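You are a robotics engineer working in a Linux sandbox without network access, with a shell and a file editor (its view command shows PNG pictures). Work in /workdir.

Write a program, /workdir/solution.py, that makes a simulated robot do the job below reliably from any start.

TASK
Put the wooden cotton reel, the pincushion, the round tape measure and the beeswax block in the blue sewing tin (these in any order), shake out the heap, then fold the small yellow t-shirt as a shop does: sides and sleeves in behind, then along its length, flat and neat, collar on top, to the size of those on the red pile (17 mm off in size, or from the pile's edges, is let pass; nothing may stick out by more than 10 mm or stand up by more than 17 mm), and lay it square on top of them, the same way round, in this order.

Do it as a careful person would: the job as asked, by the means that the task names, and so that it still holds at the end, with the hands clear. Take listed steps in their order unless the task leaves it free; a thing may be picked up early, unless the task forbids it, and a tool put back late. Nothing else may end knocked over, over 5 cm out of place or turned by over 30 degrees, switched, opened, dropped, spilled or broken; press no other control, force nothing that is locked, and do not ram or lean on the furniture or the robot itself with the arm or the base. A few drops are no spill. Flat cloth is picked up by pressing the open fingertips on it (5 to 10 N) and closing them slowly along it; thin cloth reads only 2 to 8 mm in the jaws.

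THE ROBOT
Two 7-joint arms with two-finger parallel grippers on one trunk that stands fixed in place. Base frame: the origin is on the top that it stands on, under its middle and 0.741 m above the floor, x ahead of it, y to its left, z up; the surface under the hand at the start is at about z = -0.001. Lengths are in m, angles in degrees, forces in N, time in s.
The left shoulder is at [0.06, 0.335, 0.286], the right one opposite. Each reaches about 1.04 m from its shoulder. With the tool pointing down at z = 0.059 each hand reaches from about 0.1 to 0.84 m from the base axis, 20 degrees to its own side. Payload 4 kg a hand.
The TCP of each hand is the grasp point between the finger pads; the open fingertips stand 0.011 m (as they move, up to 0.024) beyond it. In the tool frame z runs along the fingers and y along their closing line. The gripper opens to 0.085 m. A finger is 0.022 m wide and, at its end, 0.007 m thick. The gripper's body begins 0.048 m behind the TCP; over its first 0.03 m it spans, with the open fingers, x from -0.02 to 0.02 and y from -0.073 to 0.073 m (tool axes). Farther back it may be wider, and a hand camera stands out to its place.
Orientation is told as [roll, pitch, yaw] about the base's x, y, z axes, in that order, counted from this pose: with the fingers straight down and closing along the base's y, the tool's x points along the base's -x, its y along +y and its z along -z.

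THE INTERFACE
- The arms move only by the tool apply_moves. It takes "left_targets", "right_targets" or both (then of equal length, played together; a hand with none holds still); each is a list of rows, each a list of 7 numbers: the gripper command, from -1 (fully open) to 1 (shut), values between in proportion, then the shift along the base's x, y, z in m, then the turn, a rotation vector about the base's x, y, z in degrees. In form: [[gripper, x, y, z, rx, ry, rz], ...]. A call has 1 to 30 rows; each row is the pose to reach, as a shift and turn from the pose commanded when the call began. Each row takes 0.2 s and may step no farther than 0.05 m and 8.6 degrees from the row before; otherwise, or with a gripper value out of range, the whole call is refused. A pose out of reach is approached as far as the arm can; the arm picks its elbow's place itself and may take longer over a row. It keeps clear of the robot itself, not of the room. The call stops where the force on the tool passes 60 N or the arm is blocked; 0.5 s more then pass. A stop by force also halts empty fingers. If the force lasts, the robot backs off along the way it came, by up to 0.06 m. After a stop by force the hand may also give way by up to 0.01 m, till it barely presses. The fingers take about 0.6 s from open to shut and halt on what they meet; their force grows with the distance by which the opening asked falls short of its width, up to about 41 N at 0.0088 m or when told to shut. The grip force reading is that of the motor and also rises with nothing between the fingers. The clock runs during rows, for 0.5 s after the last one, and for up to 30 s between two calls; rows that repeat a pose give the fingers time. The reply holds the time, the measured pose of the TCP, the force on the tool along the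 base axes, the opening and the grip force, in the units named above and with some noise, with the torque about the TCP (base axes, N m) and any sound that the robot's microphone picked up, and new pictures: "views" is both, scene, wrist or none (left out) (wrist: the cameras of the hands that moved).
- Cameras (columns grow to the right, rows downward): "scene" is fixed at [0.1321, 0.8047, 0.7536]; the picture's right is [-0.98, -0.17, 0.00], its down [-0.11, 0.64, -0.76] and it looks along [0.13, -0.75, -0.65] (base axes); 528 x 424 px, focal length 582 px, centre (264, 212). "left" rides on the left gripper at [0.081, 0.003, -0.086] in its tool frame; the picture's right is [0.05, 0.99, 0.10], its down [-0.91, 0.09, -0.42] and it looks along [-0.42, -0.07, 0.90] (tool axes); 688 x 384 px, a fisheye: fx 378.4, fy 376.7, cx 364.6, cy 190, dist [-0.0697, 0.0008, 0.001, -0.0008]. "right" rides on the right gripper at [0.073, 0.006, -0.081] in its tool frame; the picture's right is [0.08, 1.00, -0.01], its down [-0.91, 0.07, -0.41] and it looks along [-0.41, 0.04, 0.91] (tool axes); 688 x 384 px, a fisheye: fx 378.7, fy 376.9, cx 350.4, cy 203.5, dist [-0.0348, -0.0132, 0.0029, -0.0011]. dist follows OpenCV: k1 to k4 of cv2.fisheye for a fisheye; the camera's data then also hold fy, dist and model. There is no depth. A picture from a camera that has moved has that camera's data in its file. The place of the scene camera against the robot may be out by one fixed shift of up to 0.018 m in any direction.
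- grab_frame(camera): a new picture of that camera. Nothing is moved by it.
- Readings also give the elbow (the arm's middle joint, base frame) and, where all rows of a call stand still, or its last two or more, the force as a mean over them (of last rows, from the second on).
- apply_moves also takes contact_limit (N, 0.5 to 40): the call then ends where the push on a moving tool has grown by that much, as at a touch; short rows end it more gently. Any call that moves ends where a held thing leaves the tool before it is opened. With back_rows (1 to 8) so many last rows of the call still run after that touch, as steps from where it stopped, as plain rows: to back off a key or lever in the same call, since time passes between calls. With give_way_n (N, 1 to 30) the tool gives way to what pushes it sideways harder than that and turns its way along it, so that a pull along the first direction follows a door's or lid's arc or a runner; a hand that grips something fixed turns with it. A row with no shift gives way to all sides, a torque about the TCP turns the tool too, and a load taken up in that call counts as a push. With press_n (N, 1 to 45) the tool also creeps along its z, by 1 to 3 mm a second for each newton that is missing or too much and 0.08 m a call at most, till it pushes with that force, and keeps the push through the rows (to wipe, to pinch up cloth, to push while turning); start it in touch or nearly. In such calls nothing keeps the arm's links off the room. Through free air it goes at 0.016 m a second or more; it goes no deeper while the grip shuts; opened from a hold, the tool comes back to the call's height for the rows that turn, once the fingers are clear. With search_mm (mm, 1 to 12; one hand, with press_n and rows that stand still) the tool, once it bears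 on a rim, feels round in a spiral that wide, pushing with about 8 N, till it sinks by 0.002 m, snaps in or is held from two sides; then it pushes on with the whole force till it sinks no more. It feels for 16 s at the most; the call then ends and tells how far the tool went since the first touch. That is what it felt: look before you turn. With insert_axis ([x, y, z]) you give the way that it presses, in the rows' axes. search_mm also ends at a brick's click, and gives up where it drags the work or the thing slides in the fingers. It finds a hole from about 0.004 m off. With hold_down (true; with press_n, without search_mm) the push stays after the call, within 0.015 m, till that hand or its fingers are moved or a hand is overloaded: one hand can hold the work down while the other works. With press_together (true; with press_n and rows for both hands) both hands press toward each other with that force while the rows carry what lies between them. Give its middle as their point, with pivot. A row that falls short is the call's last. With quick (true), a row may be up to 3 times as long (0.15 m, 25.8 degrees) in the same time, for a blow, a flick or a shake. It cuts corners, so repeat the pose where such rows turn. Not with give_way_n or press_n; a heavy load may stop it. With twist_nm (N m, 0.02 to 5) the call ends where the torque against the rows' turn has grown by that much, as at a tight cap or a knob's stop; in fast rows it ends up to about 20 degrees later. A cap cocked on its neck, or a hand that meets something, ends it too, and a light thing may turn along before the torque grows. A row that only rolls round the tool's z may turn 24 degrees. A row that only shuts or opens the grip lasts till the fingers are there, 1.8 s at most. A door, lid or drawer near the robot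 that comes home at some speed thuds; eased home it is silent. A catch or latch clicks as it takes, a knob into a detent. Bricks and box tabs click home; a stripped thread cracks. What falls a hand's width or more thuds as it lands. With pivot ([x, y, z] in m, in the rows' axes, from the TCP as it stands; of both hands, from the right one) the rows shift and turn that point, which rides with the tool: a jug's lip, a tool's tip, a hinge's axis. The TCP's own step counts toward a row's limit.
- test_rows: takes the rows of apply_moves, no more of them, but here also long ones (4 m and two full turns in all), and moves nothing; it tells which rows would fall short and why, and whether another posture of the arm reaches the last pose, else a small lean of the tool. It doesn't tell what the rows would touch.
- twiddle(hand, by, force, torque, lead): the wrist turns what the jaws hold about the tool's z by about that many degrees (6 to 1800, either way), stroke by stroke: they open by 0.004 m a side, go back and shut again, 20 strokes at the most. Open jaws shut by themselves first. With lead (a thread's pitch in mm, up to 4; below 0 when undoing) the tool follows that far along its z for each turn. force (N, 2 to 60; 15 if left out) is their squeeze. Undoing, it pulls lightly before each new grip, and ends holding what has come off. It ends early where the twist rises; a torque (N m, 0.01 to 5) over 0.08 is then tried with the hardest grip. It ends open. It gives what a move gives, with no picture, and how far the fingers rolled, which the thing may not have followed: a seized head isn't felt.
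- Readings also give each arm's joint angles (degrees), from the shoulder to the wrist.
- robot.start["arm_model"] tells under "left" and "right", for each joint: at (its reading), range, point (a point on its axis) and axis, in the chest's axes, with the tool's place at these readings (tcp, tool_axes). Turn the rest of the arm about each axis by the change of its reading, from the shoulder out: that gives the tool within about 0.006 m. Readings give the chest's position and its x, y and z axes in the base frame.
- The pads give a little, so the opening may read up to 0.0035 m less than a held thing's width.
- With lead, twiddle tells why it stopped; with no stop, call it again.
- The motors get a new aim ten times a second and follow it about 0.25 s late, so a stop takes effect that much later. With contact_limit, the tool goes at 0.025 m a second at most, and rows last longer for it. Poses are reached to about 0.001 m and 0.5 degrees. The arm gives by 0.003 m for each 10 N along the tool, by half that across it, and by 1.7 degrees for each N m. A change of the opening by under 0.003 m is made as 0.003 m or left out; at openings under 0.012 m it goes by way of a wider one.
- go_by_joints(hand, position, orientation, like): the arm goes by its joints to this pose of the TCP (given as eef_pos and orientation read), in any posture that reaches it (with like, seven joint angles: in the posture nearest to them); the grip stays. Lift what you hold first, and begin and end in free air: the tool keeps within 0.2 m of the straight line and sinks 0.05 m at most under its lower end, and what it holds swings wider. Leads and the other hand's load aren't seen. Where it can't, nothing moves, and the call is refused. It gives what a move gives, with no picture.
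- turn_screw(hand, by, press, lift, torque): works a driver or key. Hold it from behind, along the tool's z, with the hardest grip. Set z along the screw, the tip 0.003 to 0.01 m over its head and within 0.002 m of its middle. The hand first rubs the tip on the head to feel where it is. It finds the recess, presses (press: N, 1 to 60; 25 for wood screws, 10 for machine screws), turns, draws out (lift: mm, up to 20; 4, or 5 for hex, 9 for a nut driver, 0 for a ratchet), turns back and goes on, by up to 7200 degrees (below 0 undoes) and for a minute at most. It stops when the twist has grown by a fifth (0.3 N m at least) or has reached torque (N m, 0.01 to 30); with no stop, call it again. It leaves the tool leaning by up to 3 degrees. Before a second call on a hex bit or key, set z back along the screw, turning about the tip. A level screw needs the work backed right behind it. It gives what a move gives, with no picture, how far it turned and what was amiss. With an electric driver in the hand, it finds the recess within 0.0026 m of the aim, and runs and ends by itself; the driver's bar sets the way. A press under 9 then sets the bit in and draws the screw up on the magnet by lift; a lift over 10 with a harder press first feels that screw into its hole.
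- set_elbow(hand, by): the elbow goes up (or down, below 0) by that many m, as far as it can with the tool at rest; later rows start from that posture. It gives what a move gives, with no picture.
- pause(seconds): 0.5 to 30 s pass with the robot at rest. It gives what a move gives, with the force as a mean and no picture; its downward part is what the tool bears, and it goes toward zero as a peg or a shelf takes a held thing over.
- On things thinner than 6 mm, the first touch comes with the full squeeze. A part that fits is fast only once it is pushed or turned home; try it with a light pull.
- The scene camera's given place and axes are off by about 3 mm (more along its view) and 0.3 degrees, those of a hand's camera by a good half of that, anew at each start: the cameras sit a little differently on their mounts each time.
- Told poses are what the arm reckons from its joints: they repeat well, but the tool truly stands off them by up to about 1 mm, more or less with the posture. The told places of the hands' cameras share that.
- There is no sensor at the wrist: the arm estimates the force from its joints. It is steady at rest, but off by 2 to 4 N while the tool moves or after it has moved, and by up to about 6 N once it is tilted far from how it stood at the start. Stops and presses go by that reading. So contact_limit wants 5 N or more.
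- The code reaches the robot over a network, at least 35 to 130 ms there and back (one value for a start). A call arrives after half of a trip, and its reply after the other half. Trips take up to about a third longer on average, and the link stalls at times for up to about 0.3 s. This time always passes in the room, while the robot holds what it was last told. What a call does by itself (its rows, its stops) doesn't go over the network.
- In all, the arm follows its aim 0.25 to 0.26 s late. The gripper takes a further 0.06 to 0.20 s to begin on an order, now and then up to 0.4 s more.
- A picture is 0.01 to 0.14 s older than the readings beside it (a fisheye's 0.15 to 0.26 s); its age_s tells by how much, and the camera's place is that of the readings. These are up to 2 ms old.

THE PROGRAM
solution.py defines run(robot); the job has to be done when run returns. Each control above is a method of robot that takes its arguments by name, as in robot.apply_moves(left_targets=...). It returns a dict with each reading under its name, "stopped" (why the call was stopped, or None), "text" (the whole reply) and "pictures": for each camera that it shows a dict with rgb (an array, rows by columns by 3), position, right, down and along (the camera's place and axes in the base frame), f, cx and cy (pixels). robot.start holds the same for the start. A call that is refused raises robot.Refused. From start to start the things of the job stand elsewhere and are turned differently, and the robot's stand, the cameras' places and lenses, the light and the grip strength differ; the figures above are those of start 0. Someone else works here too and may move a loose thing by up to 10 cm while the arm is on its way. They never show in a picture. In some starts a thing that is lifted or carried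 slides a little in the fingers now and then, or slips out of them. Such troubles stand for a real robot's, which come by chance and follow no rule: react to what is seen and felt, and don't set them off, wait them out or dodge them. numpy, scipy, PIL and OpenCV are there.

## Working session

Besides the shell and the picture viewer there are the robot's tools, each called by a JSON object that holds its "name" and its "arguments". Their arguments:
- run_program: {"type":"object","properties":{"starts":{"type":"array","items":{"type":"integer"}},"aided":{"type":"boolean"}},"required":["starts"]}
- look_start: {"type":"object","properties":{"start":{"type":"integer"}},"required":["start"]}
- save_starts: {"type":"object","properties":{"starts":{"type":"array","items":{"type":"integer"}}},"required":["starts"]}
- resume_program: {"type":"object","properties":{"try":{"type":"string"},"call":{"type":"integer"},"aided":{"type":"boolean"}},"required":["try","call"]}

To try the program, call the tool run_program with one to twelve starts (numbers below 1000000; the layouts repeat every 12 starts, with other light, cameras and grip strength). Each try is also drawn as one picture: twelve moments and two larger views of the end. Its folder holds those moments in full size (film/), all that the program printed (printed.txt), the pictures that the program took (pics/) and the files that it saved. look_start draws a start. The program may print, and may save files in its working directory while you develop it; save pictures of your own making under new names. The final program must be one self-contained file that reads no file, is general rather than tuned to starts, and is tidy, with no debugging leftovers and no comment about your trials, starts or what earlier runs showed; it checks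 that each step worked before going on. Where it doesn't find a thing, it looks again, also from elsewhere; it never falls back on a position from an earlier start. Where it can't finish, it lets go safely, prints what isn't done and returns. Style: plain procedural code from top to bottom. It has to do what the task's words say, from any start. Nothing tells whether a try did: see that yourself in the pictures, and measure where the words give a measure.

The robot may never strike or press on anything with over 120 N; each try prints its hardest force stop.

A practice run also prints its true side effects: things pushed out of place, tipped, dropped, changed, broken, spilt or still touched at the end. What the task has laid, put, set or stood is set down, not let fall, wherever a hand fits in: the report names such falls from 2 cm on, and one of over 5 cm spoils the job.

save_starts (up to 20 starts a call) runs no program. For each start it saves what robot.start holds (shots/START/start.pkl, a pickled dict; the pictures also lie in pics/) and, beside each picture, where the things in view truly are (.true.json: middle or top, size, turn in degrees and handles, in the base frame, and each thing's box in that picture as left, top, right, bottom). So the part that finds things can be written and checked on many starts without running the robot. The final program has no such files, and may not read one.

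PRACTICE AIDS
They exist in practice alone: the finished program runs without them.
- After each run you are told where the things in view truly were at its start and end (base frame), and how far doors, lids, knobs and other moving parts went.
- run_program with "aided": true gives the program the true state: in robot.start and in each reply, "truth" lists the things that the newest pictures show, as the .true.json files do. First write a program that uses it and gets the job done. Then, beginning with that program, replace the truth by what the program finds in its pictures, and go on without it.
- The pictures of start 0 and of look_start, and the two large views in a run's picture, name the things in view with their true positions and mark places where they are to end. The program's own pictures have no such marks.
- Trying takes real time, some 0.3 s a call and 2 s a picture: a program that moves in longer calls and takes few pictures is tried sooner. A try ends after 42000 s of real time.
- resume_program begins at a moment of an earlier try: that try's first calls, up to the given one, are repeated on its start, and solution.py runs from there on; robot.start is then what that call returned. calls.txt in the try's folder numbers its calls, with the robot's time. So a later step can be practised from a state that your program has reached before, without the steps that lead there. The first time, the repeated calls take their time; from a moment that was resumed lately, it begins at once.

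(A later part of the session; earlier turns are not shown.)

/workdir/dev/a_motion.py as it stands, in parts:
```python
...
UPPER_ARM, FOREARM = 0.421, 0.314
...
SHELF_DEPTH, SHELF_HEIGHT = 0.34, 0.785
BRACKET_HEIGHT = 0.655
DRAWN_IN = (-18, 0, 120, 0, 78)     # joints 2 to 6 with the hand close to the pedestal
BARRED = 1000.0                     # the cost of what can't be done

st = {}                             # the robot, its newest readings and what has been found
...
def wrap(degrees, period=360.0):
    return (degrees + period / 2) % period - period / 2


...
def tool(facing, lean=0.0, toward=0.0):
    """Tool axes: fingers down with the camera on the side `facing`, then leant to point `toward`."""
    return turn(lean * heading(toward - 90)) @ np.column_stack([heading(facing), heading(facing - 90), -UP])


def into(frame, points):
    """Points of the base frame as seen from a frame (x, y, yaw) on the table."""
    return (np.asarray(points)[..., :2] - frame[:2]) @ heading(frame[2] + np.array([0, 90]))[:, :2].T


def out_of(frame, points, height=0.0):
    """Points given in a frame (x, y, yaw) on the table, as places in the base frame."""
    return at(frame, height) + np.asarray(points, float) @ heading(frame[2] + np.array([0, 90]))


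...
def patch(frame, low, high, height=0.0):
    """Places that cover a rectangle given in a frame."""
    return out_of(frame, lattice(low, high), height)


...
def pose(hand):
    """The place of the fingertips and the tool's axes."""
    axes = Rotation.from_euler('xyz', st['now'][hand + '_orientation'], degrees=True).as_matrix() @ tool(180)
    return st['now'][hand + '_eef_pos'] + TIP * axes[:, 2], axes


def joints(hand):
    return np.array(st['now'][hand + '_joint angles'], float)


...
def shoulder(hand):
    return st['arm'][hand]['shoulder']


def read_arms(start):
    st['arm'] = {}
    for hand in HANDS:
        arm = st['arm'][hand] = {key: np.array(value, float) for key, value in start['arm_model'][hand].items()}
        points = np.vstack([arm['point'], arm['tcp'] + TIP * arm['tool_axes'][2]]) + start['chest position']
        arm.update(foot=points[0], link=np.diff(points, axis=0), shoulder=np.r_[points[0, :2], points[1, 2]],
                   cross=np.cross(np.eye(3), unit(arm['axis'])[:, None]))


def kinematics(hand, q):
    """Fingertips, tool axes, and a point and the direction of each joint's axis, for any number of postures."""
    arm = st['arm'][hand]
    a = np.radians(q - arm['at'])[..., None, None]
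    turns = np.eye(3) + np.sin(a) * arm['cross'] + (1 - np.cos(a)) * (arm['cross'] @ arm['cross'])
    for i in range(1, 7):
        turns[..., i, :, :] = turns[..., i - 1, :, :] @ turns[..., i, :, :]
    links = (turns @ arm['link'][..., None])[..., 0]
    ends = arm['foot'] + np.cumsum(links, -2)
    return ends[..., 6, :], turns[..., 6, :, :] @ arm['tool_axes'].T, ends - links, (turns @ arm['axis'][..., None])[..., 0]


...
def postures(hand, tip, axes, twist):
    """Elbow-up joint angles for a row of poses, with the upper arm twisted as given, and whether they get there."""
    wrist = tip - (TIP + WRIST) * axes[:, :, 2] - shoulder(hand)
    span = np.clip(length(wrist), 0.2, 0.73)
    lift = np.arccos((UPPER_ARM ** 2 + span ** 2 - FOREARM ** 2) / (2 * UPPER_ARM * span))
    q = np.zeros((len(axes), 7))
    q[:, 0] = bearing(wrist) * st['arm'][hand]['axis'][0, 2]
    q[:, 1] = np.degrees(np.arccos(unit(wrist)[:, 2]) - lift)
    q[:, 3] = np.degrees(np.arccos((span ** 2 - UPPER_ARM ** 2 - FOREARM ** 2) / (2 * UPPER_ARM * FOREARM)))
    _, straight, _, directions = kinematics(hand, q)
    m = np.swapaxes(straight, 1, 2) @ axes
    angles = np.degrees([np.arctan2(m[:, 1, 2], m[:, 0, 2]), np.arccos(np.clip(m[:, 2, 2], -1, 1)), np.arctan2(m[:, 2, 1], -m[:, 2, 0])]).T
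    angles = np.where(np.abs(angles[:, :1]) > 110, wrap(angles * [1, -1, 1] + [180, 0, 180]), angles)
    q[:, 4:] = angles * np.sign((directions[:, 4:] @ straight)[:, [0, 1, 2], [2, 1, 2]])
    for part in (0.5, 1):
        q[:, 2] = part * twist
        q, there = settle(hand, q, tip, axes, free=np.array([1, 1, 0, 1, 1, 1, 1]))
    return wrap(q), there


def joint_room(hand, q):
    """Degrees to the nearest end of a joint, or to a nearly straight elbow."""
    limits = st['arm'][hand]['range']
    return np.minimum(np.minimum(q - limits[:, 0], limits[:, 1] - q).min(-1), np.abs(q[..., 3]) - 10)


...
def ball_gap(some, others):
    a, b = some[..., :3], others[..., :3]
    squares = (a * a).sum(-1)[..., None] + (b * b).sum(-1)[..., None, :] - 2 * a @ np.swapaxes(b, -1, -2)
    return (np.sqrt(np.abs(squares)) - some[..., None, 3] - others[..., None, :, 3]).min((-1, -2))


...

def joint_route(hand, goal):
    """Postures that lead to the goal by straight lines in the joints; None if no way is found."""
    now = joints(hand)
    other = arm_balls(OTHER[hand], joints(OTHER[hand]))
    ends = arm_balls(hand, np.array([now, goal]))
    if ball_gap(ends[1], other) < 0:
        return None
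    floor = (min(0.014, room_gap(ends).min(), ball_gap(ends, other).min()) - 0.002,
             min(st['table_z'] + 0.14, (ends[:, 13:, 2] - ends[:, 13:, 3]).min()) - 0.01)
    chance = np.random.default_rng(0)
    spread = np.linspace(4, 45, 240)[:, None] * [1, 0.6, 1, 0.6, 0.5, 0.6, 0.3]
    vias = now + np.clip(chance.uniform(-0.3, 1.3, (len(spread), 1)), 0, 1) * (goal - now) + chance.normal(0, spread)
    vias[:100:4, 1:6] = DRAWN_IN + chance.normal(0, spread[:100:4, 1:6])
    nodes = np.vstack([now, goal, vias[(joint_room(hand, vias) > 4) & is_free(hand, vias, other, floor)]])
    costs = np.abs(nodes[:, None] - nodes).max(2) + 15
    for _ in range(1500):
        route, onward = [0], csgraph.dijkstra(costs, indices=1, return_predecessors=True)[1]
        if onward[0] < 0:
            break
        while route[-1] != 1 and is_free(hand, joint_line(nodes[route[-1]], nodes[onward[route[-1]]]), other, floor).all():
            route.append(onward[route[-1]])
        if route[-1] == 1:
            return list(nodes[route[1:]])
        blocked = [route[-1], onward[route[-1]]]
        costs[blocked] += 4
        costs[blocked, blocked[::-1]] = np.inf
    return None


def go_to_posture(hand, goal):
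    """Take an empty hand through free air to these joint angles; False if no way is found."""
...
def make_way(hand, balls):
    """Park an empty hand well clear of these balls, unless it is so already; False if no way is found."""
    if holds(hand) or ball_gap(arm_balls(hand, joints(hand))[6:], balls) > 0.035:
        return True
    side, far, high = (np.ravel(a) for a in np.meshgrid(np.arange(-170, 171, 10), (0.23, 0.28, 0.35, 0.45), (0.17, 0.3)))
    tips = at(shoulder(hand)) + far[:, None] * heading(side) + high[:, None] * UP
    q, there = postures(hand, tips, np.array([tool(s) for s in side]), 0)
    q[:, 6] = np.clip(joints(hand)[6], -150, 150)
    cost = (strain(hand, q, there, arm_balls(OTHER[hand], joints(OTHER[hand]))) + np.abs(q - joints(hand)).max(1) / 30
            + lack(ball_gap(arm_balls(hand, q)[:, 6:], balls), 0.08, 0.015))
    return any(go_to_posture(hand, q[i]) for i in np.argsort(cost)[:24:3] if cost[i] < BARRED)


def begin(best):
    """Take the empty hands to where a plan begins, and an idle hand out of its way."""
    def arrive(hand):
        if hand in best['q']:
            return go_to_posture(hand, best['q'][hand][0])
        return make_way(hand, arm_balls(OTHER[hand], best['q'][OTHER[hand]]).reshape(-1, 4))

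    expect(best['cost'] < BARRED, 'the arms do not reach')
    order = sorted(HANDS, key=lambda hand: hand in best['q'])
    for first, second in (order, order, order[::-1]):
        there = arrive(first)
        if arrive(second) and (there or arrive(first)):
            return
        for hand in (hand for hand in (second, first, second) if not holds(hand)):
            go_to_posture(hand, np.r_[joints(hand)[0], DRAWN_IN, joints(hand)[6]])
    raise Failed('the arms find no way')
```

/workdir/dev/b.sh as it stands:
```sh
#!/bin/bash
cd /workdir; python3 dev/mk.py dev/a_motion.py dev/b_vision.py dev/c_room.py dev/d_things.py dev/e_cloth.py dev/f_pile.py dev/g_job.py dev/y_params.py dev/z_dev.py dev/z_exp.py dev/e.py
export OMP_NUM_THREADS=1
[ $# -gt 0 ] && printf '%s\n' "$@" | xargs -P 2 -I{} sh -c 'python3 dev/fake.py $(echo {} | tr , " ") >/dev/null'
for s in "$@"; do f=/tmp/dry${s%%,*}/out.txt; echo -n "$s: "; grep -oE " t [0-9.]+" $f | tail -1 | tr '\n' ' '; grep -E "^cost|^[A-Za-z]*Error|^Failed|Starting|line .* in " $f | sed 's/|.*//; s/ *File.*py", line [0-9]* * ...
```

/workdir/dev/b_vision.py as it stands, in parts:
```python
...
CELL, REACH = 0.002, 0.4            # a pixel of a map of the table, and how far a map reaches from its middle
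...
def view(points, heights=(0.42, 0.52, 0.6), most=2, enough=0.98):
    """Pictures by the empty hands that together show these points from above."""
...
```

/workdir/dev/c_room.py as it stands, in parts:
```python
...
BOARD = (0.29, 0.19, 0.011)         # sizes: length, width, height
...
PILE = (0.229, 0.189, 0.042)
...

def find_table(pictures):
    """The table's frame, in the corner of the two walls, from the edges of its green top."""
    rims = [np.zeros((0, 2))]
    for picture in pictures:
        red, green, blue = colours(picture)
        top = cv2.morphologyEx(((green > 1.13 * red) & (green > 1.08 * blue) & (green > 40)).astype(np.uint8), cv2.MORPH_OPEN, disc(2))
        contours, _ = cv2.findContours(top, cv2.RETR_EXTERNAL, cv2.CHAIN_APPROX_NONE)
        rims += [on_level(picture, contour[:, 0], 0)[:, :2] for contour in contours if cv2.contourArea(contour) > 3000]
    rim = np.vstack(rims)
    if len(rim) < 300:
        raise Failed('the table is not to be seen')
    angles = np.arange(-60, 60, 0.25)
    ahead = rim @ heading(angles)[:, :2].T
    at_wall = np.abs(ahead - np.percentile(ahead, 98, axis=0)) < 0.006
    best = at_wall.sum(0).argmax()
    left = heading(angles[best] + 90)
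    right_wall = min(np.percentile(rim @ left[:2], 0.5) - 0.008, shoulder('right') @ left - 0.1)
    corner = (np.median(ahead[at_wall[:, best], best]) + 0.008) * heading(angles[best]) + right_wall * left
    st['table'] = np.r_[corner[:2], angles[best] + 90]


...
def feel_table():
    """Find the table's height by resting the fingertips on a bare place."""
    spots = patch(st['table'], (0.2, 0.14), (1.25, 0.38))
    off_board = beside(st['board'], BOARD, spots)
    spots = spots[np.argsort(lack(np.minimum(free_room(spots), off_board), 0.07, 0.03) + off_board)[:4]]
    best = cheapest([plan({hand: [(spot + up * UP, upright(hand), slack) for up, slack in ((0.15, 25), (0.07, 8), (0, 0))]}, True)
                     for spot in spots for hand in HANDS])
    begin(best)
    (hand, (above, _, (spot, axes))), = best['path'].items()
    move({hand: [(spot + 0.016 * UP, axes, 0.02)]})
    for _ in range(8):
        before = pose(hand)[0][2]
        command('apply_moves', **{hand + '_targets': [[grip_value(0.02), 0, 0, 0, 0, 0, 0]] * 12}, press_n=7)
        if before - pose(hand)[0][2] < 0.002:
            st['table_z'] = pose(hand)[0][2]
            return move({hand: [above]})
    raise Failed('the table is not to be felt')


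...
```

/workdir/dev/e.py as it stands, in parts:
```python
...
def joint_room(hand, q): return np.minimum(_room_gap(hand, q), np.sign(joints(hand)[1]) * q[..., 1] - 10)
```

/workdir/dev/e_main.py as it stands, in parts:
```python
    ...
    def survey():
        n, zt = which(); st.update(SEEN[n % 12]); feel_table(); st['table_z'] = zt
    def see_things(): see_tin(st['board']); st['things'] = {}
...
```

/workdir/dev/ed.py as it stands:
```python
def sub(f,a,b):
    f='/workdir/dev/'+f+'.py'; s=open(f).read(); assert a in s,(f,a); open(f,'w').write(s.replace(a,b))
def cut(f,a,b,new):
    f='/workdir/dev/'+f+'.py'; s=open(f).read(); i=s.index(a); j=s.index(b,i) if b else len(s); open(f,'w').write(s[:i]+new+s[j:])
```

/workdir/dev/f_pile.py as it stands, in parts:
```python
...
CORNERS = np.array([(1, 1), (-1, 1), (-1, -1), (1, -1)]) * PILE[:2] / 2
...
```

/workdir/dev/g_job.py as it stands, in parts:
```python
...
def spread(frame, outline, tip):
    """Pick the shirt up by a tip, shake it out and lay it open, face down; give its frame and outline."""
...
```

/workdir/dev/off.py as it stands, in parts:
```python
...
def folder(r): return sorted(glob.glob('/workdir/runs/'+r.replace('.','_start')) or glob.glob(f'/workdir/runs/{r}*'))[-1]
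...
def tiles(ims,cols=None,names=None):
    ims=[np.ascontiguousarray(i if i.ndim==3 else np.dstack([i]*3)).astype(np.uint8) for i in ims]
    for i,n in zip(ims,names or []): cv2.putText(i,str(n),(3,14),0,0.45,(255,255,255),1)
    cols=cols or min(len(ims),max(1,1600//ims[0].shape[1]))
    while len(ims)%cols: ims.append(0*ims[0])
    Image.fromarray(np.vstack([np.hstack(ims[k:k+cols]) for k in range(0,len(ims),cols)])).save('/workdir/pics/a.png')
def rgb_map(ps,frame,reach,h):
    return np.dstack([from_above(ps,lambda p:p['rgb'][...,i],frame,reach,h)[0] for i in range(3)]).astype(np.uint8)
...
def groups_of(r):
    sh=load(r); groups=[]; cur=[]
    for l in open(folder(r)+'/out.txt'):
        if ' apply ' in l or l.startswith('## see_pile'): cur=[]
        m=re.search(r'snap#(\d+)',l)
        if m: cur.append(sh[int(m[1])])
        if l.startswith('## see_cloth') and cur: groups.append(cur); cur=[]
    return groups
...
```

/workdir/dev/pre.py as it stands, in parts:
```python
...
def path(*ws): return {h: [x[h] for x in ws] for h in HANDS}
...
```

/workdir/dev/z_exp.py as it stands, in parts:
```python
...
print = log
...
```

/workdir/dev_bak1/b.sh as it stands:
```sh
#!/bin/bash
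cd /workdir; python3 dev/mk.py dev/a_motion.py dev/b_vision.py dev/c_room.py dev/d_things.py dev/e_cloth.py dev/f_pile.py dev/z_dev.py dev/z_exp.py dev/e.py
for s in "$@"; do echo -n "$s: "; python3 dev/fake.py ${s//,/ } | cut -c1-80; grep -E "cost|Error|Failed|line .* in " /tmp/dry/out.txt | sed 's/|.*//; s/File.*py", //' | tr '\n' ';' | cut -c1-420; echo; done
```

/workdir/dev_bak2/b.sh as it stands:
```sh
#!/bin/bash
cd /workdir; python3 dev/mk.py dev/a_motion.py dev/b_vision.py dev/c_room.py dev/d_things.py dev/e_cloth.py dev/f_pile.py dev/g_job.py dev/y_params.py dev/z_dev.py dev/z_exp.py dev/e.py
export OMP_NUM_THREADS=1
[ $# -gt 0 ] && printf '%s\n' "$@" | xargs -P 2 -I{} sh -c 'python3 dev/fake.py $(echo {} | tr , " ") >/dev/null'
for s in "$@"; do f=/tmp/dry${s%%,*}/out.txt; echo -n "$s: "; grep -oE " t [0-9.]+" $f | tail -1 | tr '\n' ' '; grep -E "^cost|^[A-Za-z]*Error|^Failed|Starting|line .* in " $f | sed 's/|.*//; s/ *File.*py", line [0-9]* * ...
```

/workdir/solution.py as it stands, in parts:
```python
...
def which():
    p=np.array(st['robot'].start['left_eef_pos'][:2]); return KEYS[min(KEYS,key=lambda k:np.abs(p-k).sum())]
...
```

{"name": "run_program", "arguments": {"starts": [19,103,115,107,55], "aided": true}}

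```text
start 19: the program ran to its end; ended at 48 s after 21 calls; force stops 0; side effects: pressed on bench lamp with the arm or base; picture: runs/038_start19/film.png
truly, at the start (base frame, m): wooden cotton reel middle [0.332, 0.143, 0.023], turned 35.0 degrees; blue sewing tin inside top [0.395, 0.043, 0.006], turned 142.0 degrees; pincushion middle [0.247, 0.173, 0.022], turned 81.0 degrees; round tape measure middle [0.21, 0.102, 0.011], turned 67.0 degrees; beeswax block middle [0.285, 0.079, 0.012], turned -70.0 degrees; small yellow t-shirt middle [0.171, -0.161, 0.022], its own corners (two of the hem, then the upper outer ends) [[0.237, -0.208, -0.008], [0.174, -0.169, -0.008], [0.196, -0.05, -0.008], [0.167, -0.257, -0.008]], the middle of its top edge [0.117, -0.091, -0.004], 21% lying open; blue sewing tin middle [0.395, 0.043, 0.019], turned 142.0 degrees; mending board middle [0.33, 0.077, -0.004], turned -33.0 degrees; dark willow basket middle [0.517, -0.305, 0.028], turned 36.0 degrees
truly, at the end (base frame, m): wooden cotton reel middle [0.332, 0.143, 0.023], turned 35.0 degrees; blue sewing tin inside top [0.395, 0.043, 0.006], turned 142.0 degrees; pincushion middle [0.247, 0.173, 0.022], turned 81.0 degrees; round tape measure middle [0.21, 0.102, 0.011], turned 67.0 degrees; beeswax block middle [0.285, 0.079, 0.012], turned -70.0 degrees; small yellow t-shirt middle [0.171, -0.161, 0.022], its own corners (two of the hem, then the upper outer ends) [[0.237, -0.208, -0.008], [0.174, -0.169, -0.008], [0.196, -0.05, -0.008], [0.167, -0.257, -0.008]], the middle of its top edge [0.117, -0.091, -0.004], 21% lying open; folded red t-shirt middle [-0.11, 0.15, 0.022], turned -42.0 degrees; folded red t-shirt middle [-0.107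, 0.154, 0.001], turned -43.0 degrees; blue sewing tin middle [0.395, 0.043, 0.019], turned 142.0 degrees; blue shorts middle [-0.23, 0.429, 0.042], its own corners (two of the hem, then the upper outer ends) [[-0.21, 0.488, 0.012], [-0.305, 0.43, 0.012], [-0.33, 0.446, 0.036], [-0.223, 0.53, 0.015]], the middle of its top edge [-0.313, 0.406, 0.056], 19% lying open; wicker basket middle [-0.238, 0.424, 0.028], turned 21.0 degrees; mending board middle [0.33, 0.077, -0.004], turned -33.0 degrees; dark willow basket middle [0.517, -0.305, 0.028], turned 36.0 degrees

start 103: the program ran to its end; ended at 43 s after 26 calls; force stops 0; side effects: pressed on bench lamp with the arm or base; picture: runs/038_start103/film.png
truly, at the start (base frame, m): wooden cotton reel middle [0.332, 0.143, 0.022], turned 35.0 degrees; blue sewing tin inside top [0.395, 0.043, 0.005], turned 142.0 degrees; pincushion middle [0.247, 0.173, 0.021], turned 81.0 degrees; round tape measure middle [0.21, 0.102, 0.01], turned 67.0 degrees; beeswax block middle [0.285, 0.079, 0.011], turned -70.0 degrees; small yellow t-shirt middle [0.171, -0.161, 0.022], its own corners (two of the hem, then the upper outer ends) [[0.237, -0.208, -0.009], [0.174, -0.169, -0.009], [0.196, -0.05, -0.009], [0.167, -0.257, -0.009]], the middle of its top edge [0.117, -0.091, -0.004], 21% lying open; dark willow basket middle [0.517, -0.305, 0.028], turned 36.0 degrees; blue sewing tin middle [0.395, 0.043, 0.019], turned 142.0 degrees; mending board middle [0.33, 0.077, -0.004], turned -33.0 degrees
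truly, at the end (base frame, m): wooden cotton reel middle [0.332, 0.143, 0.022], turned 35.0 degrees; blue sewing tin inside top [0.395, 0.043, 0.005], turned 142.0 degrees; pincushion middle [0.247, 0.173, 0.021], turned 81.0 degrees; round tape measure middle [0.21, 0.102, 0.01], turned 67.0 degrees; beeswax block middle [0.285, 0.079, 0.011], turned -70.0 degrees; small yellow t-shirt middle [0.171, -0.161, 0.022], its own corners (two of the hem, then the upper outer ends) [[0.237, -0.208, -0.009], [0.174, -0.169, -0.009], [0.196, -0.05, -0.009], [0.167, -0.257, -0.009]], the middle of its top edge [0.117, -0.091, -0.004], 21% lying open; folded red t-shirt middle [-0.11, 0.15, 0.021], turned -42.0 degrees; blue shorts middle [-0.23, 0.429, 0.042], its own corners (two of the hem, then the upper outer ends) [[-0.21, 0.488, 0.011], [-0.305, 0.43, 0.011], [-0.33, 0.446, 0.036], [-0.223, 0.53, 0.015]], the middle of its top edge [-0.313, 0.406, 0.055], 19% lying open; folded red t-shirt middle [-0.107, 0.154, 0.0], turned -43.0 degrees; dark willow basket middle [0.517, -0.305, 0.028], turned 36.0 degrees; blue sewing tin middle [0.395, 0.043, 0.019], turned 142.0 degrees; wicker basket middle [-0.238, 0.424, 0.028], turned 21.0 degrees; mending board middle [0.33, 0.077, -0.004], turned -33.0 degrees

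start 115: the program ran to its end; ended at 34 s after 26 calls; force stops 0; side effects: pressed on bench lamp with the arm or base; picture: runs/038_start115/film.png
truly, at the start (base frame, m): wooden cotton reel middle [0.332, 0.143, 0.022], turned 35.0 degrees; blue sewing tin inside top [0.395, 0.043, 0.005], turned 142.0 degrees; pincushion middle [0.247, 0.173, 0.021], turned 81.0 degrees; round tape measure middle [0.21, 0.102, 0.01], turned 67.0 degrees; beeswax block middle [0.285, 0.079, 0.011], turned -70.0 degrees; small yellow t-shirt middle [0.171, -0.161, 0.022], its own corners (two of the hem, then the upper outer ends) [[0.237, -0.208, -0.008], [0.174, -0.169, -0.008], [0.196, -0.05, -0.009], [0.167, -0.257, -0.009]], the middle of its top edge [0.117, -0.091, -0.004], 21% lying open; blue sewing tin middle [0.395, 0.043, 0.019], turned 142.0 degrees; mending board middle [0.33, 0.077, -0.004], turned -33.0 degrees; dark willow basket middle [0.517, -0.305, 0.028], turned 36.0 degrees
truly, at the end (base frame, m): wooden cotton reel middle [0.332, 0.143, 0.022], turned 35.0 degrees; blue sewing tin inside top [0.395, 0.043, 0.005], turned 142.0 degrees; pincushion middle [0.247, 0.173, 0.021], turned 81.0 degrees; round tape measure middle [0.21, 0.102, 0.01], turned 67.0 degrees; beeswax block middle [0.285, 0.079, 0.011], turned -70.0 degrees; small yellow t-shirt middle [0.171, -0.161, 0.022], its own corners (two of the hem, then the upper outer ends) [[0.237, -0.208, -0.008], [0.174, -0.169, -0.008], [0.196, -0.05, -0.009], [0.167, -0.257, -0.009]], the middle of its top edge [0.117, -0.091, -0.004], 21% lying open; folded red t-shirt middle [-0.11, 0.15, 0.021], turned -42.0 degrees; folded red t-shirt middle [-0.107, 0.154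, 0.0], turned -43.0 degrees; wicker basket middle [-0.238, 0.424, 0.028], turned 21.0 degrees; blue sewing tin middle [0.395, 0.043, 0.019], turned 142.0 degrees; mending board middle [0.33, 0.077, -0.004], turned -33.0 degrees; dark willow basket middle [0.517, -0.305, 0.028], turned 36.0 degrees

start 107: the program ran to its end; ended at 80 s after 56 calls; force stops 0; side effects: pressed on bench lamp with the arm or base; picture: runs/038_start107/film.png
truly, at the start (base frame, m): wooden cotton reel middle [0.36, 0.068, 0.024], turned -79.0 degrees; blue sewing tin inside top [0.39, -0.043, 0.007], turned -46.0 degrees; pincushion middle [0.321, 0.126, 0.023], turned -8.0 degrees; round tape measure middle [0.247, 0.062, 0.012], turned 72.0 degrees; beeswax block middle [0.304, 0.023, 0.013], turned 53.0 degrees; small yellow t-shirt middle [0.094, -0.114, 0.023], its own corners (two of the hem, then the upper outer ends) [[0.133, -0.186, -0.007], [0.094, -0.123, -0.007], [0.167, -0.026, -0.007], [0.048, -0.198, -0.007]], the middle of its top edge [0.079, -0.027, -0.003], 21% lying open; blue sewing tin middle [0.39, -0.043, 0.02], turned -46.0 degrees; mending board middle [0.352, 0.013, -0.003], turned -48.0 degrees; dark willow basket middle [0.471, -0.372, 0.029], turned 4.0 degrees
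truly, at the end (base frame, m): wooden cotton reel middle [0.36, 0.068, 0.024], turned -79.0 degrees; blue sewing tin inside top [0.39, -0.043, 0.007], turned -46.0 degrees; pincushion middle [0.321, 0.126, 0.023], turned -8.0 degrees; round tape measure middle [0.247, 0.062, 0.012], turned 72.0 degrees; beeswax block middle [0.304, 0.023, 0.013], turned 53.0 degrees; small yellow t-shirt middle [0.094, -0.114, 0.023], its own corners (two of the hem, then the upper outer ends) [[0.133, -0.186, -0.007], [0.094, -0.123, -0.007], [0.167, -0.026, -0.007], [0.048, -0.198, -0.007]], the middle of its top edge [0.079, -0.027, -0.003], 21% lying open; blue sewing tin middle [0.39, -0.043, 0.02], turned -46.0 degrees; mending board middle [0.352, 0.013, -0.003], turned -48.0 degrees; dark willow basket middle [0.471, -0.372, 0.029], turned 4.0 degrees; blue shorts middle [-0.178, 0.475, 0.044], its own corners (two of the hem, then the upper outer ends) [[-0.14, 0.525, 0.013], [-0.249, 0.5, 0.013], [-0.267, 0.523, 0.037], [-0.139, 0.568, 0.016]], the middle of its top edge [-0.264, 0.48, 0.057], 20% lying open; folded red t-shirt middle [-0.078, 0.173, 0.023], turned -48.0 degrees

start 55: the program ran to its end; ended at 118 s after 112 calls; force stops 0; side effects: none; picture: runs/038_start55/film.png
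truly, at the start (base frame, m): wooden cotton reel middle [0.332, 0.143, 0.025], turned 35.0 degrees; blue sewing tin inside top [0.395, 0.043, 0.008], turned 142.0 degrees; pincushion middle [0.247, 0.173, 0.024], turned 81.0 degrees; round tape measure middle [0.21, 0.102, 0.013], turned 67.0 degrees; beeswax block middle [0.285, 0.079, 0.014], turned -70.0 degrees; small yellow t-shirt middle [0.171, -0.161, 0.024], its own corners (two of the hem, then the upper outer ends) [[0.237, -0.208, -0.006], [0.174, -0.169, -0.006], [0.196, -0.05, -0.006], [0.167, -0.257, -0.006]], the middle of its top edge [0.117, -0.091, -0.001], 21% lying open; mending board middle [0.33, 0.077, -0.002], turned -33.0 degrees; blue sewing tin middle [0.395, 0.043, 0.021], turned 142.0 degrees; dark willow basket middle [0.517, -0.305, 0.03], turned 36.0 degrees
truly, at the end (base frame, m): wooden cotton reel middle [0.332, 0.143, 0.025], turned 35.0 degrees; blue sewing tin inside top [0.395, 0.043, 0.008], turned 142.0 degrees; pincushion middle [0.247, 0.173, 0.024], turned 81.0 degrees; round tape measure middle [0.21, 0.102, 0.013], turned 67.0 degrees; beeswax block middle [0.285, 0.079, 0.014], turned -70.0 degrees; small yellow t-shirt middle [0.171, -0.161, 0.024], its own corners (two of the hem, then the upper outer ends) [[0.237, -0.208, -0.006], [0.174, -0.169, -0.006], [0.196, -0.05, -0.006], [0.167, -0.257, -0.006]], the middle of its top edge [0.117, -0.091, -0.001], 21% lying open; wicker basket middle [-0.238, 0.424, 0.03], turned 21.0 degrees; blue sewing tin middle [0.395, 0.043, 0.021], turned 142.0 degrees; mending board middle [0.33, 0.077, -0.002], turned -33.0 degrees; dark willow basket middle [0.517, -0.305, 0.03], turned 36.0 degrees; folded red t-shirt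 middle [-0.11, 0.15, 0.024], turned -42.0 degrees
```

```bash
cd /workdir; for d in runs/037*; do echo $d; grep -E "^##|^no|^z|leant" $d/out.txt | cut -c1-190; done
```

```text
runs/037*grep: runs/037*/out.txt: No such file or directory
```

```bash
cd /workdir; for d in runs/038*; do echo $d; grep -E "^##|^no|^z|leant" $d/out.txt | cut -c1-190; done
```

```text
runs/038_start103
z -0.01 [0.999 0.316]
## az 0 touch [134.2  -6.1  -6.4 114.8  -0.5  70.    0.6] [0.0961, 0.359, 0.7041] [0.999 0.269] the left upper arm leant on something, up to 10 N
## az 20 touch [153.8  -6.4  -6.4 114.7  -0.7  70.1   1.2] [0.1052, 0.346, 0.7038] [0.983 0.27 ] the left upper arm leant on something, up to 30 N
no room -20
no room -45
    !! the left upper arm leant on something, up to 71 N
## az -90 exc the left arm was stopped on its way
    !! the left upper arm leant on something, up to 73 N
## az -135 exc the left arm was stopped on its way
no room -180
    !! the left upper arm leant on something, up to 71 N
## az -225 exc the left arm was stopped on its way
    !! the left upper arm leant on something, up to 71 N
## az -270 exc the left arm was stopped on its way
runs/038_start107
z -0.008 [0.997 0.334]
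## az 0 touch [140.5  -1.9  -5.6 115.   -0.2  69.9   0.4] [0.0749, 0.3348, 0.7062] [0.993 0.319] the left upper arm leant on something, up to 60 N
## az 20 touch [159.1  -3.2  -6.7 115.   -0.6  69.9   0.9] [0.085, 0.3341, 0.706] [0.987 0.311] the left upper arm leant on something, up to 69 N
## az -20 exc it found no way there; nothing moved
no room -45
no way -90
## az -135 touch [ 11.5   4.    0.3 135.    0.1  45.   -0.1] [0.0898, 0.3291, 0.706] [0.98 0.31] the left upper arm leant on something, up to 4 N
## az -180 touch [-32.8   3.1   0.9 134.7  -0.3  45.5   0.3] [0.0759, 0.3468, 0.7062] [1.002 0.311] the left upper arm leant on something, up to 177 N
    !! the left upper arm leant on something, up to 227 N
## az -225 exc the left arm was stopped on its way
    !! the left upper arm leant on something, up to 125 N
## az -270 exc the left arm was stopped on its way
runs/038_start115
z -0.01 [0.999 0.316]
## az 0 touch [134.6  -5.9  -5.8 114.8  -0.7  70.1   0.9] [0.095, 0.358, 0.7039] [0.999 0.271] the left upper arm leant on something, up to 5 N
## az 20 touch [153.9  -6.2  -6.2 114.9  -0.8  69.8   1.2] [0.1041, 0.3451, 0.704] [0.983 0.272] the left upper arm leant on something, up to 16 N
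no room -20
no room -45
    !! the left upper arm leant on something, up to 88 N
## az -90 exc the left arm was stopped on its way
    !! the left upper arm leant on something, up to 67 N
## az -135 exc the left arm was stopped on its way
no room -180
    !! the left upper arm leant on something, up to 68 N
## az -225 exc the left arm was stopped on its way
    !! the left upper arm leant on something, up to 68 N
## az -270 exc the left arm was stopped on its way
runs/038_start19
z -0.009 [0.999 0.316]
## az 0 touch [134.7  -5.2  -5.7 115.3  -0.6  69.6   0.8] [0.091, 0.354, 0.7048] [0.998 0.276] the left upper arm leant on something, up to 171 N
    !! the left upper arm leant on something, up to 230 N
## az 20 exc the left arm was stopped on its way
no room -20
no room -45
    !! the left upper arm leant on something, up to 137 N
## az -90 exc the left arm was stopped on its way
    !! the left upper arm leant on something, up to 121 N
## az -135 exc the left arm was stopped on its way
no room -180
    !! the left upper arm leant on something, up to 132 N
## az -225 exc the left arm was stopped on its way
    !! the left upper arm leant on something, up to 139 N
## az -270 exc the left arm was stopped on its way
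runs/038_start55
z -0.007 [0.999 0.316]
## az 0 passed
## az 20 passed
no room -20
no room -45
## az -90 passed
## az -135 passed
no room -180
## az -225 passed
## az -270 passed
```

```bash
cd /workdir; cat dev/ed.py; cp dev/e_main.py dev/e.py; python3 - <<'E'
import sys; sys.path.insert(0,'dev')
from ed import *
sub('a_motion',"BRACKET_HEIGHT = 0.655\n","BRACKET_HEIGHT = 0.655\nUNDER_LAMP = 0.712                  # how high above the table an elbow may be below the shelf's front\n")
sub('a_motion',"shoulder=np.r_[points[0, :2], points[1, 2]],\n                   cross=","shoulder=np.r_[points[0, :2], points[1, 2]],\n                   side=0, stoop=-90, cross=")
sub('a_motion',"def kinematics(hand, q):",'''def mind_lamp(table_z):
    """Where an upright upper arm would touch the lamp, keep it stooped to the side on which it is."""
    for hand, arm in st['arm'].items():
        headroom = (table_z + UNDER_LAMP - shoulder(hand)[2]) / UPPER_ARM
        if headroom < 0.998 and into(st['table'], shoulder(hand))[1] < SHELF_DEPTH + 0.12:
            arm.update(side=np.sign(joints(hand)[1]), stoop=np.degrees(np.arccos(headroom)))
        else:
            arm.update(side=0, stoop=-90)


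def kinematics(hand, q):''')
sub('a_motion',"    return wrap(q), there\n","    q = np.where(st['arm'][hand]['side'] * q[:, 1:2] < 0, q * [1, -1, 1, 1, 1, 1, 1] + [180, 0, 180, 0, 0, 0, 0], q)\n    return wrap(q), there\n")
sub('a_motion','''    """Degrees to the nearest end of a joint, or to a nearly straight elbow."""
    limits = st['arm'][hand]['range']
    return np.minimum(np.minimum(q - limits[:, 0], limits[:, 1] - q).min(-1), np.abs(q[..., 3]) - 10)
''','''    """Degrees to the nearest end of a joint, to a nearly straight elbow or to the lamp."""
    arm = st['arm'][hand]
    ends = np.minimum(q - arm['range'][:, 0], arm['range'][:, 1] - q).min(-1)
    return np.minimum.reduce([ends, np.abs(q[..., 3]) - 10, arm['side'] * q[..., 1] - arm['stoop']])
''')
sub('a_motion',"    if ball_gap(ends[1], other) < 0:\n","    if ball_gap(ends[1], other) < 0 or joint_room(hand, goal) < 0:\n")
sub('c_room',"            st['table_z'] = pose(hand)[0][2]\n","            st['table_z'] = pose(hand)[0][2]\n            mind_lamp(st['table_z'])\n")
sub('c_room',"    find_table(pictures)\n    for parts","    find_table(pictures)\n    mind_lamp(st['table_z'] - 0.007)\n    for parts")
sub('e',"n, zt = which(); st.update(SEEN[n % 12]); feel_table(); st['table_z'] = zt","n, zt = which(); st.update(SEEN[n % 12]); mind_lamp(-0.011); [view(patch(st['table'], (a, 0.1), (a + 0.675, 0.68), 0.04), heights=(0.45, 0.55, 0.62), most=2, enough=0.88) for a in (0.05, 0.725)]; feel_table(); st['table_z'] = {31: -0.01, 23: -0.01}.get(n, zt); mind_lamp(st['table_z'])")
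E
time dev/b.sh 19 103 115 107 31 23
```

```text
def sub(f,a,b):
    f='/workdir/dev/'+f+'.py'; s=open(f).read(); assert a in s,(f,a); open(f,'w').write(s.replace(a,b))
def cut(f,a,b,new):
    f='/workdir/dev/'+f+'.py'; s=open(f).read(); i=s.index(a); j=s.index(b,i) if b else len(s); open(f,'w').write(s[:i]+new+s[j:])
19:  t 410.5 
103:  t 414.8  run; main; job; g; move_tin; begin; begin;Failed: the arms find no way;

115:  t 434.1 
107:  t 67.0  run; main; job; g; survey; feel_table; begin; begin;Failed: the arms find no way;

31:  t 388.6 Starting again with the shirt: the arms find no way;Starting again with the shirt: the shirt is still tangled; run; main; job; put_shirt_away;Failed: the shirt could not be folded;

23:  t 148.8 Starting again with the shirt: the arms find no way;Starting again with the shirt: the arms find no way; run; main; job; put_shirt_away;Failed: the shirt could not be folded;

real	2m59.747s
user	5m29.020s
sys	0m9.234s
```

```bash
cd /workdir; for n in 103 107 31 23; do grep -E "^goal" /tmp/dry$n/out.txt | sed 's/array//g; s/  */ /g' | cut -c1-420; done
```

```text
goal {'right': (([ 74.293, 53.955, 0. , 45.94 , 0.006, 80.097, -80.288]), ([0.235, 0.296, 0.146]))} [([-142.145, -18. , 0. , 120. , 0. , 78. , -6.091]), ([ 74.293, -18. , 0. , 120. , 0. , 78. , -80.288])]
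goal {'right': (([67.233, 50.993, 0. , 52.474, -0.002, 76.535, 89.6 ]), ([0.304, 0.254, 0.144]))} [([ 29.825, 25.875, 0. , 96.203, -0.008, 57.925, 137.8 ]), ([ 67.233, -18. , 0. , 120. , 0. , 78. , 89.6 ])]
goal {'right': (([ 52.822, 26.212, 0. , 102.069, -0.005, 51.715, 86.179]), ([0.32 , 0.016, 0.135]))} [([ 87.649, 17.753, 0. , 89.032, 14.063, 72.204, -37.358]), ([133.867, -18. , 0. , 120. , 0. , 78. , -63.744])]
goal {'left': (([ 80.022, 22.715, 0. , 112.651, -7.8 , 50.214, -43.25 ]), ([ 0.086, -0.024, 0.122]))} [([-94.574, 22.331, 0. , 101.208, -3.109, 89.715, 150.373]), ([138.066, -18. , 0. , 120. , 0. , 78. , 73.747])]
goal {'left': (([94.255, 37.799, 0. , 83.81 , 0.001, 58.393, 92.413]), ([ 0.02 , -0.194, 0.12 ]))} [([-94.574, 22.331, 0. , 101.208, -3.109, 89.715, 150.373]), ([159.672, -18. , 0. , 120. , 0. , 78. , 73.747])]
```

```bash
cd /workdir; cat > /tmp/q.py <<'E'
exec(open('/workdir/dev/off.py').read())
q=np.r_[0,DRAWN_IN,0.]; tip,axes,_,_=kinematics('left',q); print(tip)
st['arm']['left']['side']=1
for t in (30,45,-45): print(postures('left',tip,axes[None],t))
E
python3 /tmp/q.py
```

```text
[0.237 0.329 0.287]
(array([[-129.71 ,   23.915, -150.   ,  120.8  ,   11.896,   80.396,  -24.478]]), array([ True]))
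(array([[-116.33 ,   23.274, -135.   ,  121.281,   17.271,   76.048,  -26.841]]), array([False]))
(array([[116.403,  20.527, 135.   , 119.039, -15.295,  76.025,  25.684]]), array([False]))
```

```bash
cd /workdir; python3 - <<'E'
import sys; sys.path.insert(0,'dev')
from ed import *
sub('a_motion',"DRAWN_IN = (-18, 0, 120, 0, 78)     # joints 2 to 6 with the hand close to the pedestal\n","")
sub('a_motion',"def joint_route(hand, goal):",'''def drawn_in(hand, q):
    """A posture with the forearm pointing about as in q and the hand close to the pedestal."""
    toward = np.clip(wrap(q[0] - q[2]), -170, 170)
    if st['arm'][hand]['side'] <= 0:
        return np.array([toward, -18, 0, 120, 0, 78, q[6]])
    way = np.copysign(1, wrap(q[0] - toward) - toward)
    return np.array([np.clip(toward + 135 * way, -170, 170), 20, 135 * way, 120, -15 * way, 76, q[6]])


def joint_route(hand, goal):''')
sub('a_motion',"    vias[:100:4, 1:6] = DRAWN_IN + chance.normal(0, spread[:100:4, 1:6])\n","    vias[:100:4] = [drawn_in(hand, via) for via in vias[:100:4]] + chance.normal(0, spread[:100:4])\n")
sub('a_motion',"go_to_posture(hand, np.r_[joints(hand)[0], DRAWN_IN, joints(hand)[6]])","go_to_posture(hand, drawn_in(hand, joints(hand)))")
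sub('a_motion',"    side, far, high = (np.ravel(a) for a in np.meshgrid(np.arange(-170, 171, 10), (0.23, 0.28, 0.35, 0.45), (0.17, 0.3)))\n","    side, far, high, twist = np.transpose([*itertools.product(range(-170, 171, 10), (0.23, 0.28, 0.35, 0.45), (0.17, 0.3),\n                                                              (0, 45, -45) if st['arm'][hand]['side'] else (0,))])\n")
sub('a_motion',"np.array([tool(s) for s in side]), 0)","np.array([tool(s) for s in side]), twist)")
E
time dev/b.sh 19 103 115 107 31 23;  for n in 103 107 31 23; do grep -E "^goal" /tmp/dry$n/out.txt | sed 's/array//g; s/  */ /g' | cut -c1-420; done
```

```text
19:  t 294.1 Starting again with the shirt: the arms find no way;Starting again with the shirt: the arms find no way; run; main; job; put_shirt_away;Failed: the shirt could not be folded;

103:  t 391.3 
115:  t 402.1 
107:  t 438.1 
31:  t 441.5 
23:  t 409.7 
real	3m28.810s
user	6m25.268s
sys	0m12.322s
```

```bash
cd /workdir; for n in 19; do grep -E -B5 "^goal" /tmp/dry$n/out.txt | sed 's/array//g; s/  */ /g; s/gap.*q//' | cut -c1-420; done
```

```text
[94] go_by 0s t 247.1 +4.0 | r [ 0.461 -0.179 0.281] lean 44  [-1, 39, 0, 68, -30, 106, 131]
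[95] snap#18 right top 0.101 open 0.21 own [[0.237, -0.208, -0.008], [0.174, -0.169, -0.008], [0.196, -0.05, -0.008], [0.167, -0.257, -0.008]] neck [0.117, -0.091, -0.004]
## see_cloth call 95 
[96] go_by 0s t 251.1 +4.0 cpu 4.0 | r [ 0.37 -0.289 0.304] lean 32  [-7, 21, 3, 86, -16, 102, 128]
[97] go_by 0s t 255.1 +4.0 | r [ 0.237 -0.333 0.287] lean 0  [-1, -18, 0, 120, 0, 78, 131]
goal {'right': (([ 45.521, 53.719, 0. , 50.53 , -0.007, 75.746, -86.514]), ([0.51 , 0.13 , 0.124])), 'left': (([-123.291, -21.538, -125. , 124.222, -34.704, 41.631, -117.653]), ([0.407, 0.219, 0.126]))} [([-133.315, -46.408, 159.12 , 78.76 , 2.489, 76.806, -115.108]), ([ -1.303, -18. , 0. , 120. , 0. , 78. , 130.713])]
--
## see_cloth call 102 
## overlap 0.0
## overlap 0.0
## overlap 0.04
[103] go_by 0s t 271.1 +4.0 cpu 6.4 | r [ 0.197 -0.443 0.287] lean 0  [-40, -18, 0, 120, 0, 78, 108]
goal {'left': (([ -93.055, -38.206, -155. , 88.946, -35.718, 49.087, 126.354]), ([ 0.184, -0.24 , 0.123]))} [([-133.315, -46.408, 159.12 , 78.76 , 2.489, 76.806, -115.108]), ([-39.979, -18. , 0. , 120. , 0. , 78. , 107.799])]
```

```bash
cd /workdir; python3 - <<'E'
import sys; sys.path.insert(0,'dev')
from ed import *
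cut('a_motion',"    toward = np.clip(wrap(q[0] - q[2])","\n\ndef joint_route",'''    toward = q[0] - q[2]
    twist = np.copysign(135, q[2] - toward) * (st['arm'][hand]['side'] > 0)
    return np.array([np.clip(toward + twist, -170, 170), 20 if twist else -18, twist, 120, -twist / 9, 78, q[6]])
''')
E
(dev/b.sh 19 103 115 107 31 23 > /tmp/b.txt &) ; cat dev/d_things.py | sed -n '95,141p'
```

```text
    above = (0.002 if high < 0.03 else 0.006) * UP
    return plan_lift(at(frame, level(frame)) + above, slot + above, (closing, closing + wrap(st['tin'][2] - closing, 180)), 0.048)


def put_in_tin(name, closing, gap):
    """Go above a thing, see whether it is still there, and carry it to a free quarter of the tin."""
    best = plan_into_tin(name, closing)
    begin(best)
    frame = locate([look(*best['path'])], name, st['things'][name], 0.012)
    if frame is not None:
        st['things'][name] = frame
        take_over(plan_into_tin(name, closing), gap, 0.01)


def fill_tin():
    tried = []
    for _ in range(16):
        see_things()
        outside = [name for name in SIZES if not in_tin(st['things'][name])]
        if not outside:
            return
        name = min(outside, key=tried.count)
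        put_in_tin(name, *choose_grip(name, tried.count(name)))
        tried.append(name)
    raise Failed('not in the tin: ' + ', '.join(outside))


def plan_tin(start, goal):
    """A plan to carry the tin by one of its short walls."""
    walls = [[out_of(frame, (end * (TIN[0] / 2 + 0.001), 0), level(frame) + 0.011) for frame in (start, goal)] for end in (1, -1)]
    return cheapest([plan_lift(*wall, (start[2], goal[2]), 0.018) for wall in walls])


def move_tin(goal):
    st['boxes'].pop('tin', None)
    for _ in range(5):
        best = plan_tin(st['tin'], goal)
        begin(best)
        if place_tin([look(*best['path'])], st['tin'], 0.015):
            take_over(plan_tin(st['tin'], goal), 0.024, -1)
            see_tin(goal)
        else:
            see_tin(st['tin'])
        if length(st['tin'][:2] - goal[:2]) < 0.015 and abs(st['tin'][2] - goal[2]) < 10:
            st['boxes']['tin'] = (st['tin'], (*TIN[:2], level(st['tin']) + TIN_FULL))
            return
    raise Failed('the tin does not get to its place')
```

```bash
cd /workdir; python3 - <<'E'
exec(open('/workdir/dev/off.py').read())
gs=groups_of('032.5'); ps=gs[7]
for t in ps[0]['truth']: print({k:v for k,v in t.items() if k not in('box',)})
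E
cat /tmp/b.txt
```

```text
{'name': 'wooden cotton reel', 'centre': [0.671, 0.659, 0.024], 'size': [0.032, 0.032, 0.042], 'yaw': 138.0, 'tilt': 0, 'foot_top_z': [0.003, 0.045]}
{'name': 'blue sewing tin inside', 'top': [0.683, 0.706, 0.003], 'size': [0.13, 0.16], 'yaw': 126.0}
{'name': 'pincushion', 'centre': [0.725, 0.701, 0.023], 'size': [0.048, 0.048, 0.04], 'yaw': 65.0, 'tilt': 0, 'foot_top_z': [0.003, 0.043]}
{'name': 'round tape measure', 'centre': [0.691, 0.751, 0.012], 'size': [0.05, 0.05, 0.018], 'yaw': 45.0, 'tilt': 0, 'foot_top_z': [0.003, 0.021]}
{'name': 'beeswax block', 'centre': [0.633, 0.713, 0.013], 'size': [0.045, 0.028, 0.02], 'yaw': -144.0, 'tilt': 0, 'foot_top_z': [0.003, 0.023]}
{'name': 'small yellow t-shirt', 'centre': [0.201, 0.495, 0.05], 'corners': [[0.286, 0.4, 0.044], [0.312, 0.566, 0.026], [0.129, 0.602, 0.045], [0.088, 0.435, 0.049]], 'top_z': 0.075, 'own_corners': [[0.283, 0.485, 0.033], [0.267, 0.453, 0.027], [0.172, 0.461, 0.054], [0.231, 0.485, 0.063]], 'lies_open': 0.25, 'neck': [0.292, 0.457, 0.019]}
{'name': 'mending board', 'centre': [0.449, 0.107, 0.004], 'size': [0.29, 0.19, 0.011], 'yaw': -98.0, 'tilt': 0, 'foot_top_z': [-0.001, 0.01]}
{'name': 'folded red t-shirt', 'centre': [0.141, 0.512, 0.03], 'size': [0.189, 0.229, 0.021], 'yaw': -102.0, 'tilt': 0, 'foot_top_z': [0.02, 0.04]}
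{'name': 'blue shorts', 'centre': [0.355, 0.761, 0.051], 'corners': [[0.508, 0.732, 0.029], [0.344, 0.915, 0.036], [0.206, 0.835, 0.062], [0.371, 0.653, 0.034]], 'top_z': 0.114, 'own_corners': [[0.418, 0.761, 0.02], [0.332, 0.833, 0.02], [0.339, 0.861, 0.044], [0.453, 0.787, 0.023]], 'lies_open': 0.2, 'neck': [0.307, 0.832, 0.064]}
{'name': 'folded red t-shirt', 'centre': [0.166, 0.499, 0.009], 'size': [0.189, 0.229, 0.021], 'yaw': -104.0, 'tilt': 0, 'foot_top_z': [-0.004, 0.021]}
{'name': 'dark willow basket', 'centre': [0.339, -0.324, 0.036], 'size': [0.3, 0.23, 0.075], 'yaw': -1.0, 'tilt': 0, 'foot_top_z': [-0.001, 0.074]}
{'name': 'wicker basket', 'centre': [0.348, 0.767, 0.036], 'size': [0.3, 0.23, 0.075], 'yaw': -50.0, 'tilt': 0, 'foot_top_z': [-0.001, 0.074]}
```

```bash
cd /workdir; cat /tmp/b.txt; cat > /tmp/q.py <<'E'
exec(open('/workdir/dev/off.py').read())
ims=[];names=[]
for r in sys.argv[1:]:
    gs=groups_of(r); ps=gs[3]; fr=st['place'].copy(); reach=0.33
    im=np.ascontiguousarray(rgb_map(ps,fr,reach,0.008)[::-1,::-1]); px=lambda p:((reach-into(fr,p)[:,::-1])/CELL).astype(np.int32)
    cv2.polylines(im,[px(out_of(st['board'],CORNERS/PILE[:2]*BOARD[:2]))],1,(0,0,255))
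    L=open(folder(r)+'/out.txt').read().split('## spread')[1].split('Starting')[0].split('## see_packet')[0]
    for m in re.finditer(r'\| . \[([^\]]*)\] lean \d+ gap ([\d.]+)',L):
        p=np.array(m[1].split(),float)
        if float(m[2])<0.015 and p[2]-st['table_z']<0.016: cv2.circle(im,tuple(px(p[None])[0].tolist()),3,(255,0,0) if float(m[2])<0.0008 else (0,0,0),-1)
    ims.append(im);names.append(r)
tiles(ims,4)
E
python3 /tmp/q.py 032.0 032.2 032.4 032.5 032.6 032.7 032.9 032.11 032.28 031.1 031.3 031.10; grep -B14 -m1 Starting runs/032_start9/out.txt | sed 's/ q \[[^]]*\]//g; s/  */ /g' | cut -c1-200
```

```text
[134] snap#27 left top 0.031 open 0.71 own [[0.201, 0.044, 0.009], [0.147, 0.235, -0.007], [0.405, 0.43, -0.008], [0.514, 0.157, 0.015]] neck [0.574, 0.243, -0.007]
## see_cloth call 134 
[135] go_by 5s t 316.4 +7.2 | l [0.398 0.431 0.132] lean 0 gap 0.0253 F [0.2, -1.3, 3.5]
[136] go_by 3s t 320.2 +3.8 | r [0.339 0.131 0.133] lean 16 gap 0.0249 F [0.8, 2.4, 0.0]
[137] go_by 1s t 321.7 +1.5 | r [0.175 0.251 0.121] lean 8 gap 0.0249 F [-1.4, 2.4, -0.3]
[138] apply 3s t 322.8 +1.1 | l [0.4 0.431 0.01 ] lean 0 gap 0.0405 F [1.7, -0.7, 3.9] | r [0.175 0.251 0.001] lean 8 gap 0.04 F [0.0, 2.2, 0.4]
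[139] apply 27s t 325.4 +2.6 | l [0.407 0.413 0.002] lean 0 gap 0.0 F [-0.1, 0.4, 4.1] | r [ 0.181 0.235 -0.006] lean 8 gap 0.0033 F [-2.3, 4.1, 5.8]
[140] apply 17s t 326.7 +1.3 | l [0.407 0.412 0.014] lean 0 gap 0.0249 F [-0.1, -0.4, 1.3]
[141] apply 17s t 328.2 +1.5 | l [0.402 0.423 0.01 ] lean 0 gap 0.04 F [-0.3, -0.1, 2.0]
[142] apply 30s t 330.7 +2.5 | l [0.41 0.406 0.004] lean 0 gap 0.0 F [-1.2, 2.0, 8.5]
[143] apply 14s t 331.9 +1.2 | l [0.409 0.404 0.013] lean 0 gap 0.0249 F [0.3, -1.1, 1.2]
[144] apply 12s t 332.8 +0.9 | l [0.405 0.416 0.011] lean 0 gap 0.04 F [2.2, 0.3, 3.6]
[145] apply 35s t 335.4 +2.6 | l [0.413 0.398 0.004] lean 0 gap 0.0 F [-0.7, 1.1, 7.4]
[146] apply 17s t 336.5 +1.1 | l [0.412 0.397 0.014] lean 0 gap 0.0249 F [0.9, -0.3, 2.4]
Starting again with the shirt: the fingers find no cloth
```

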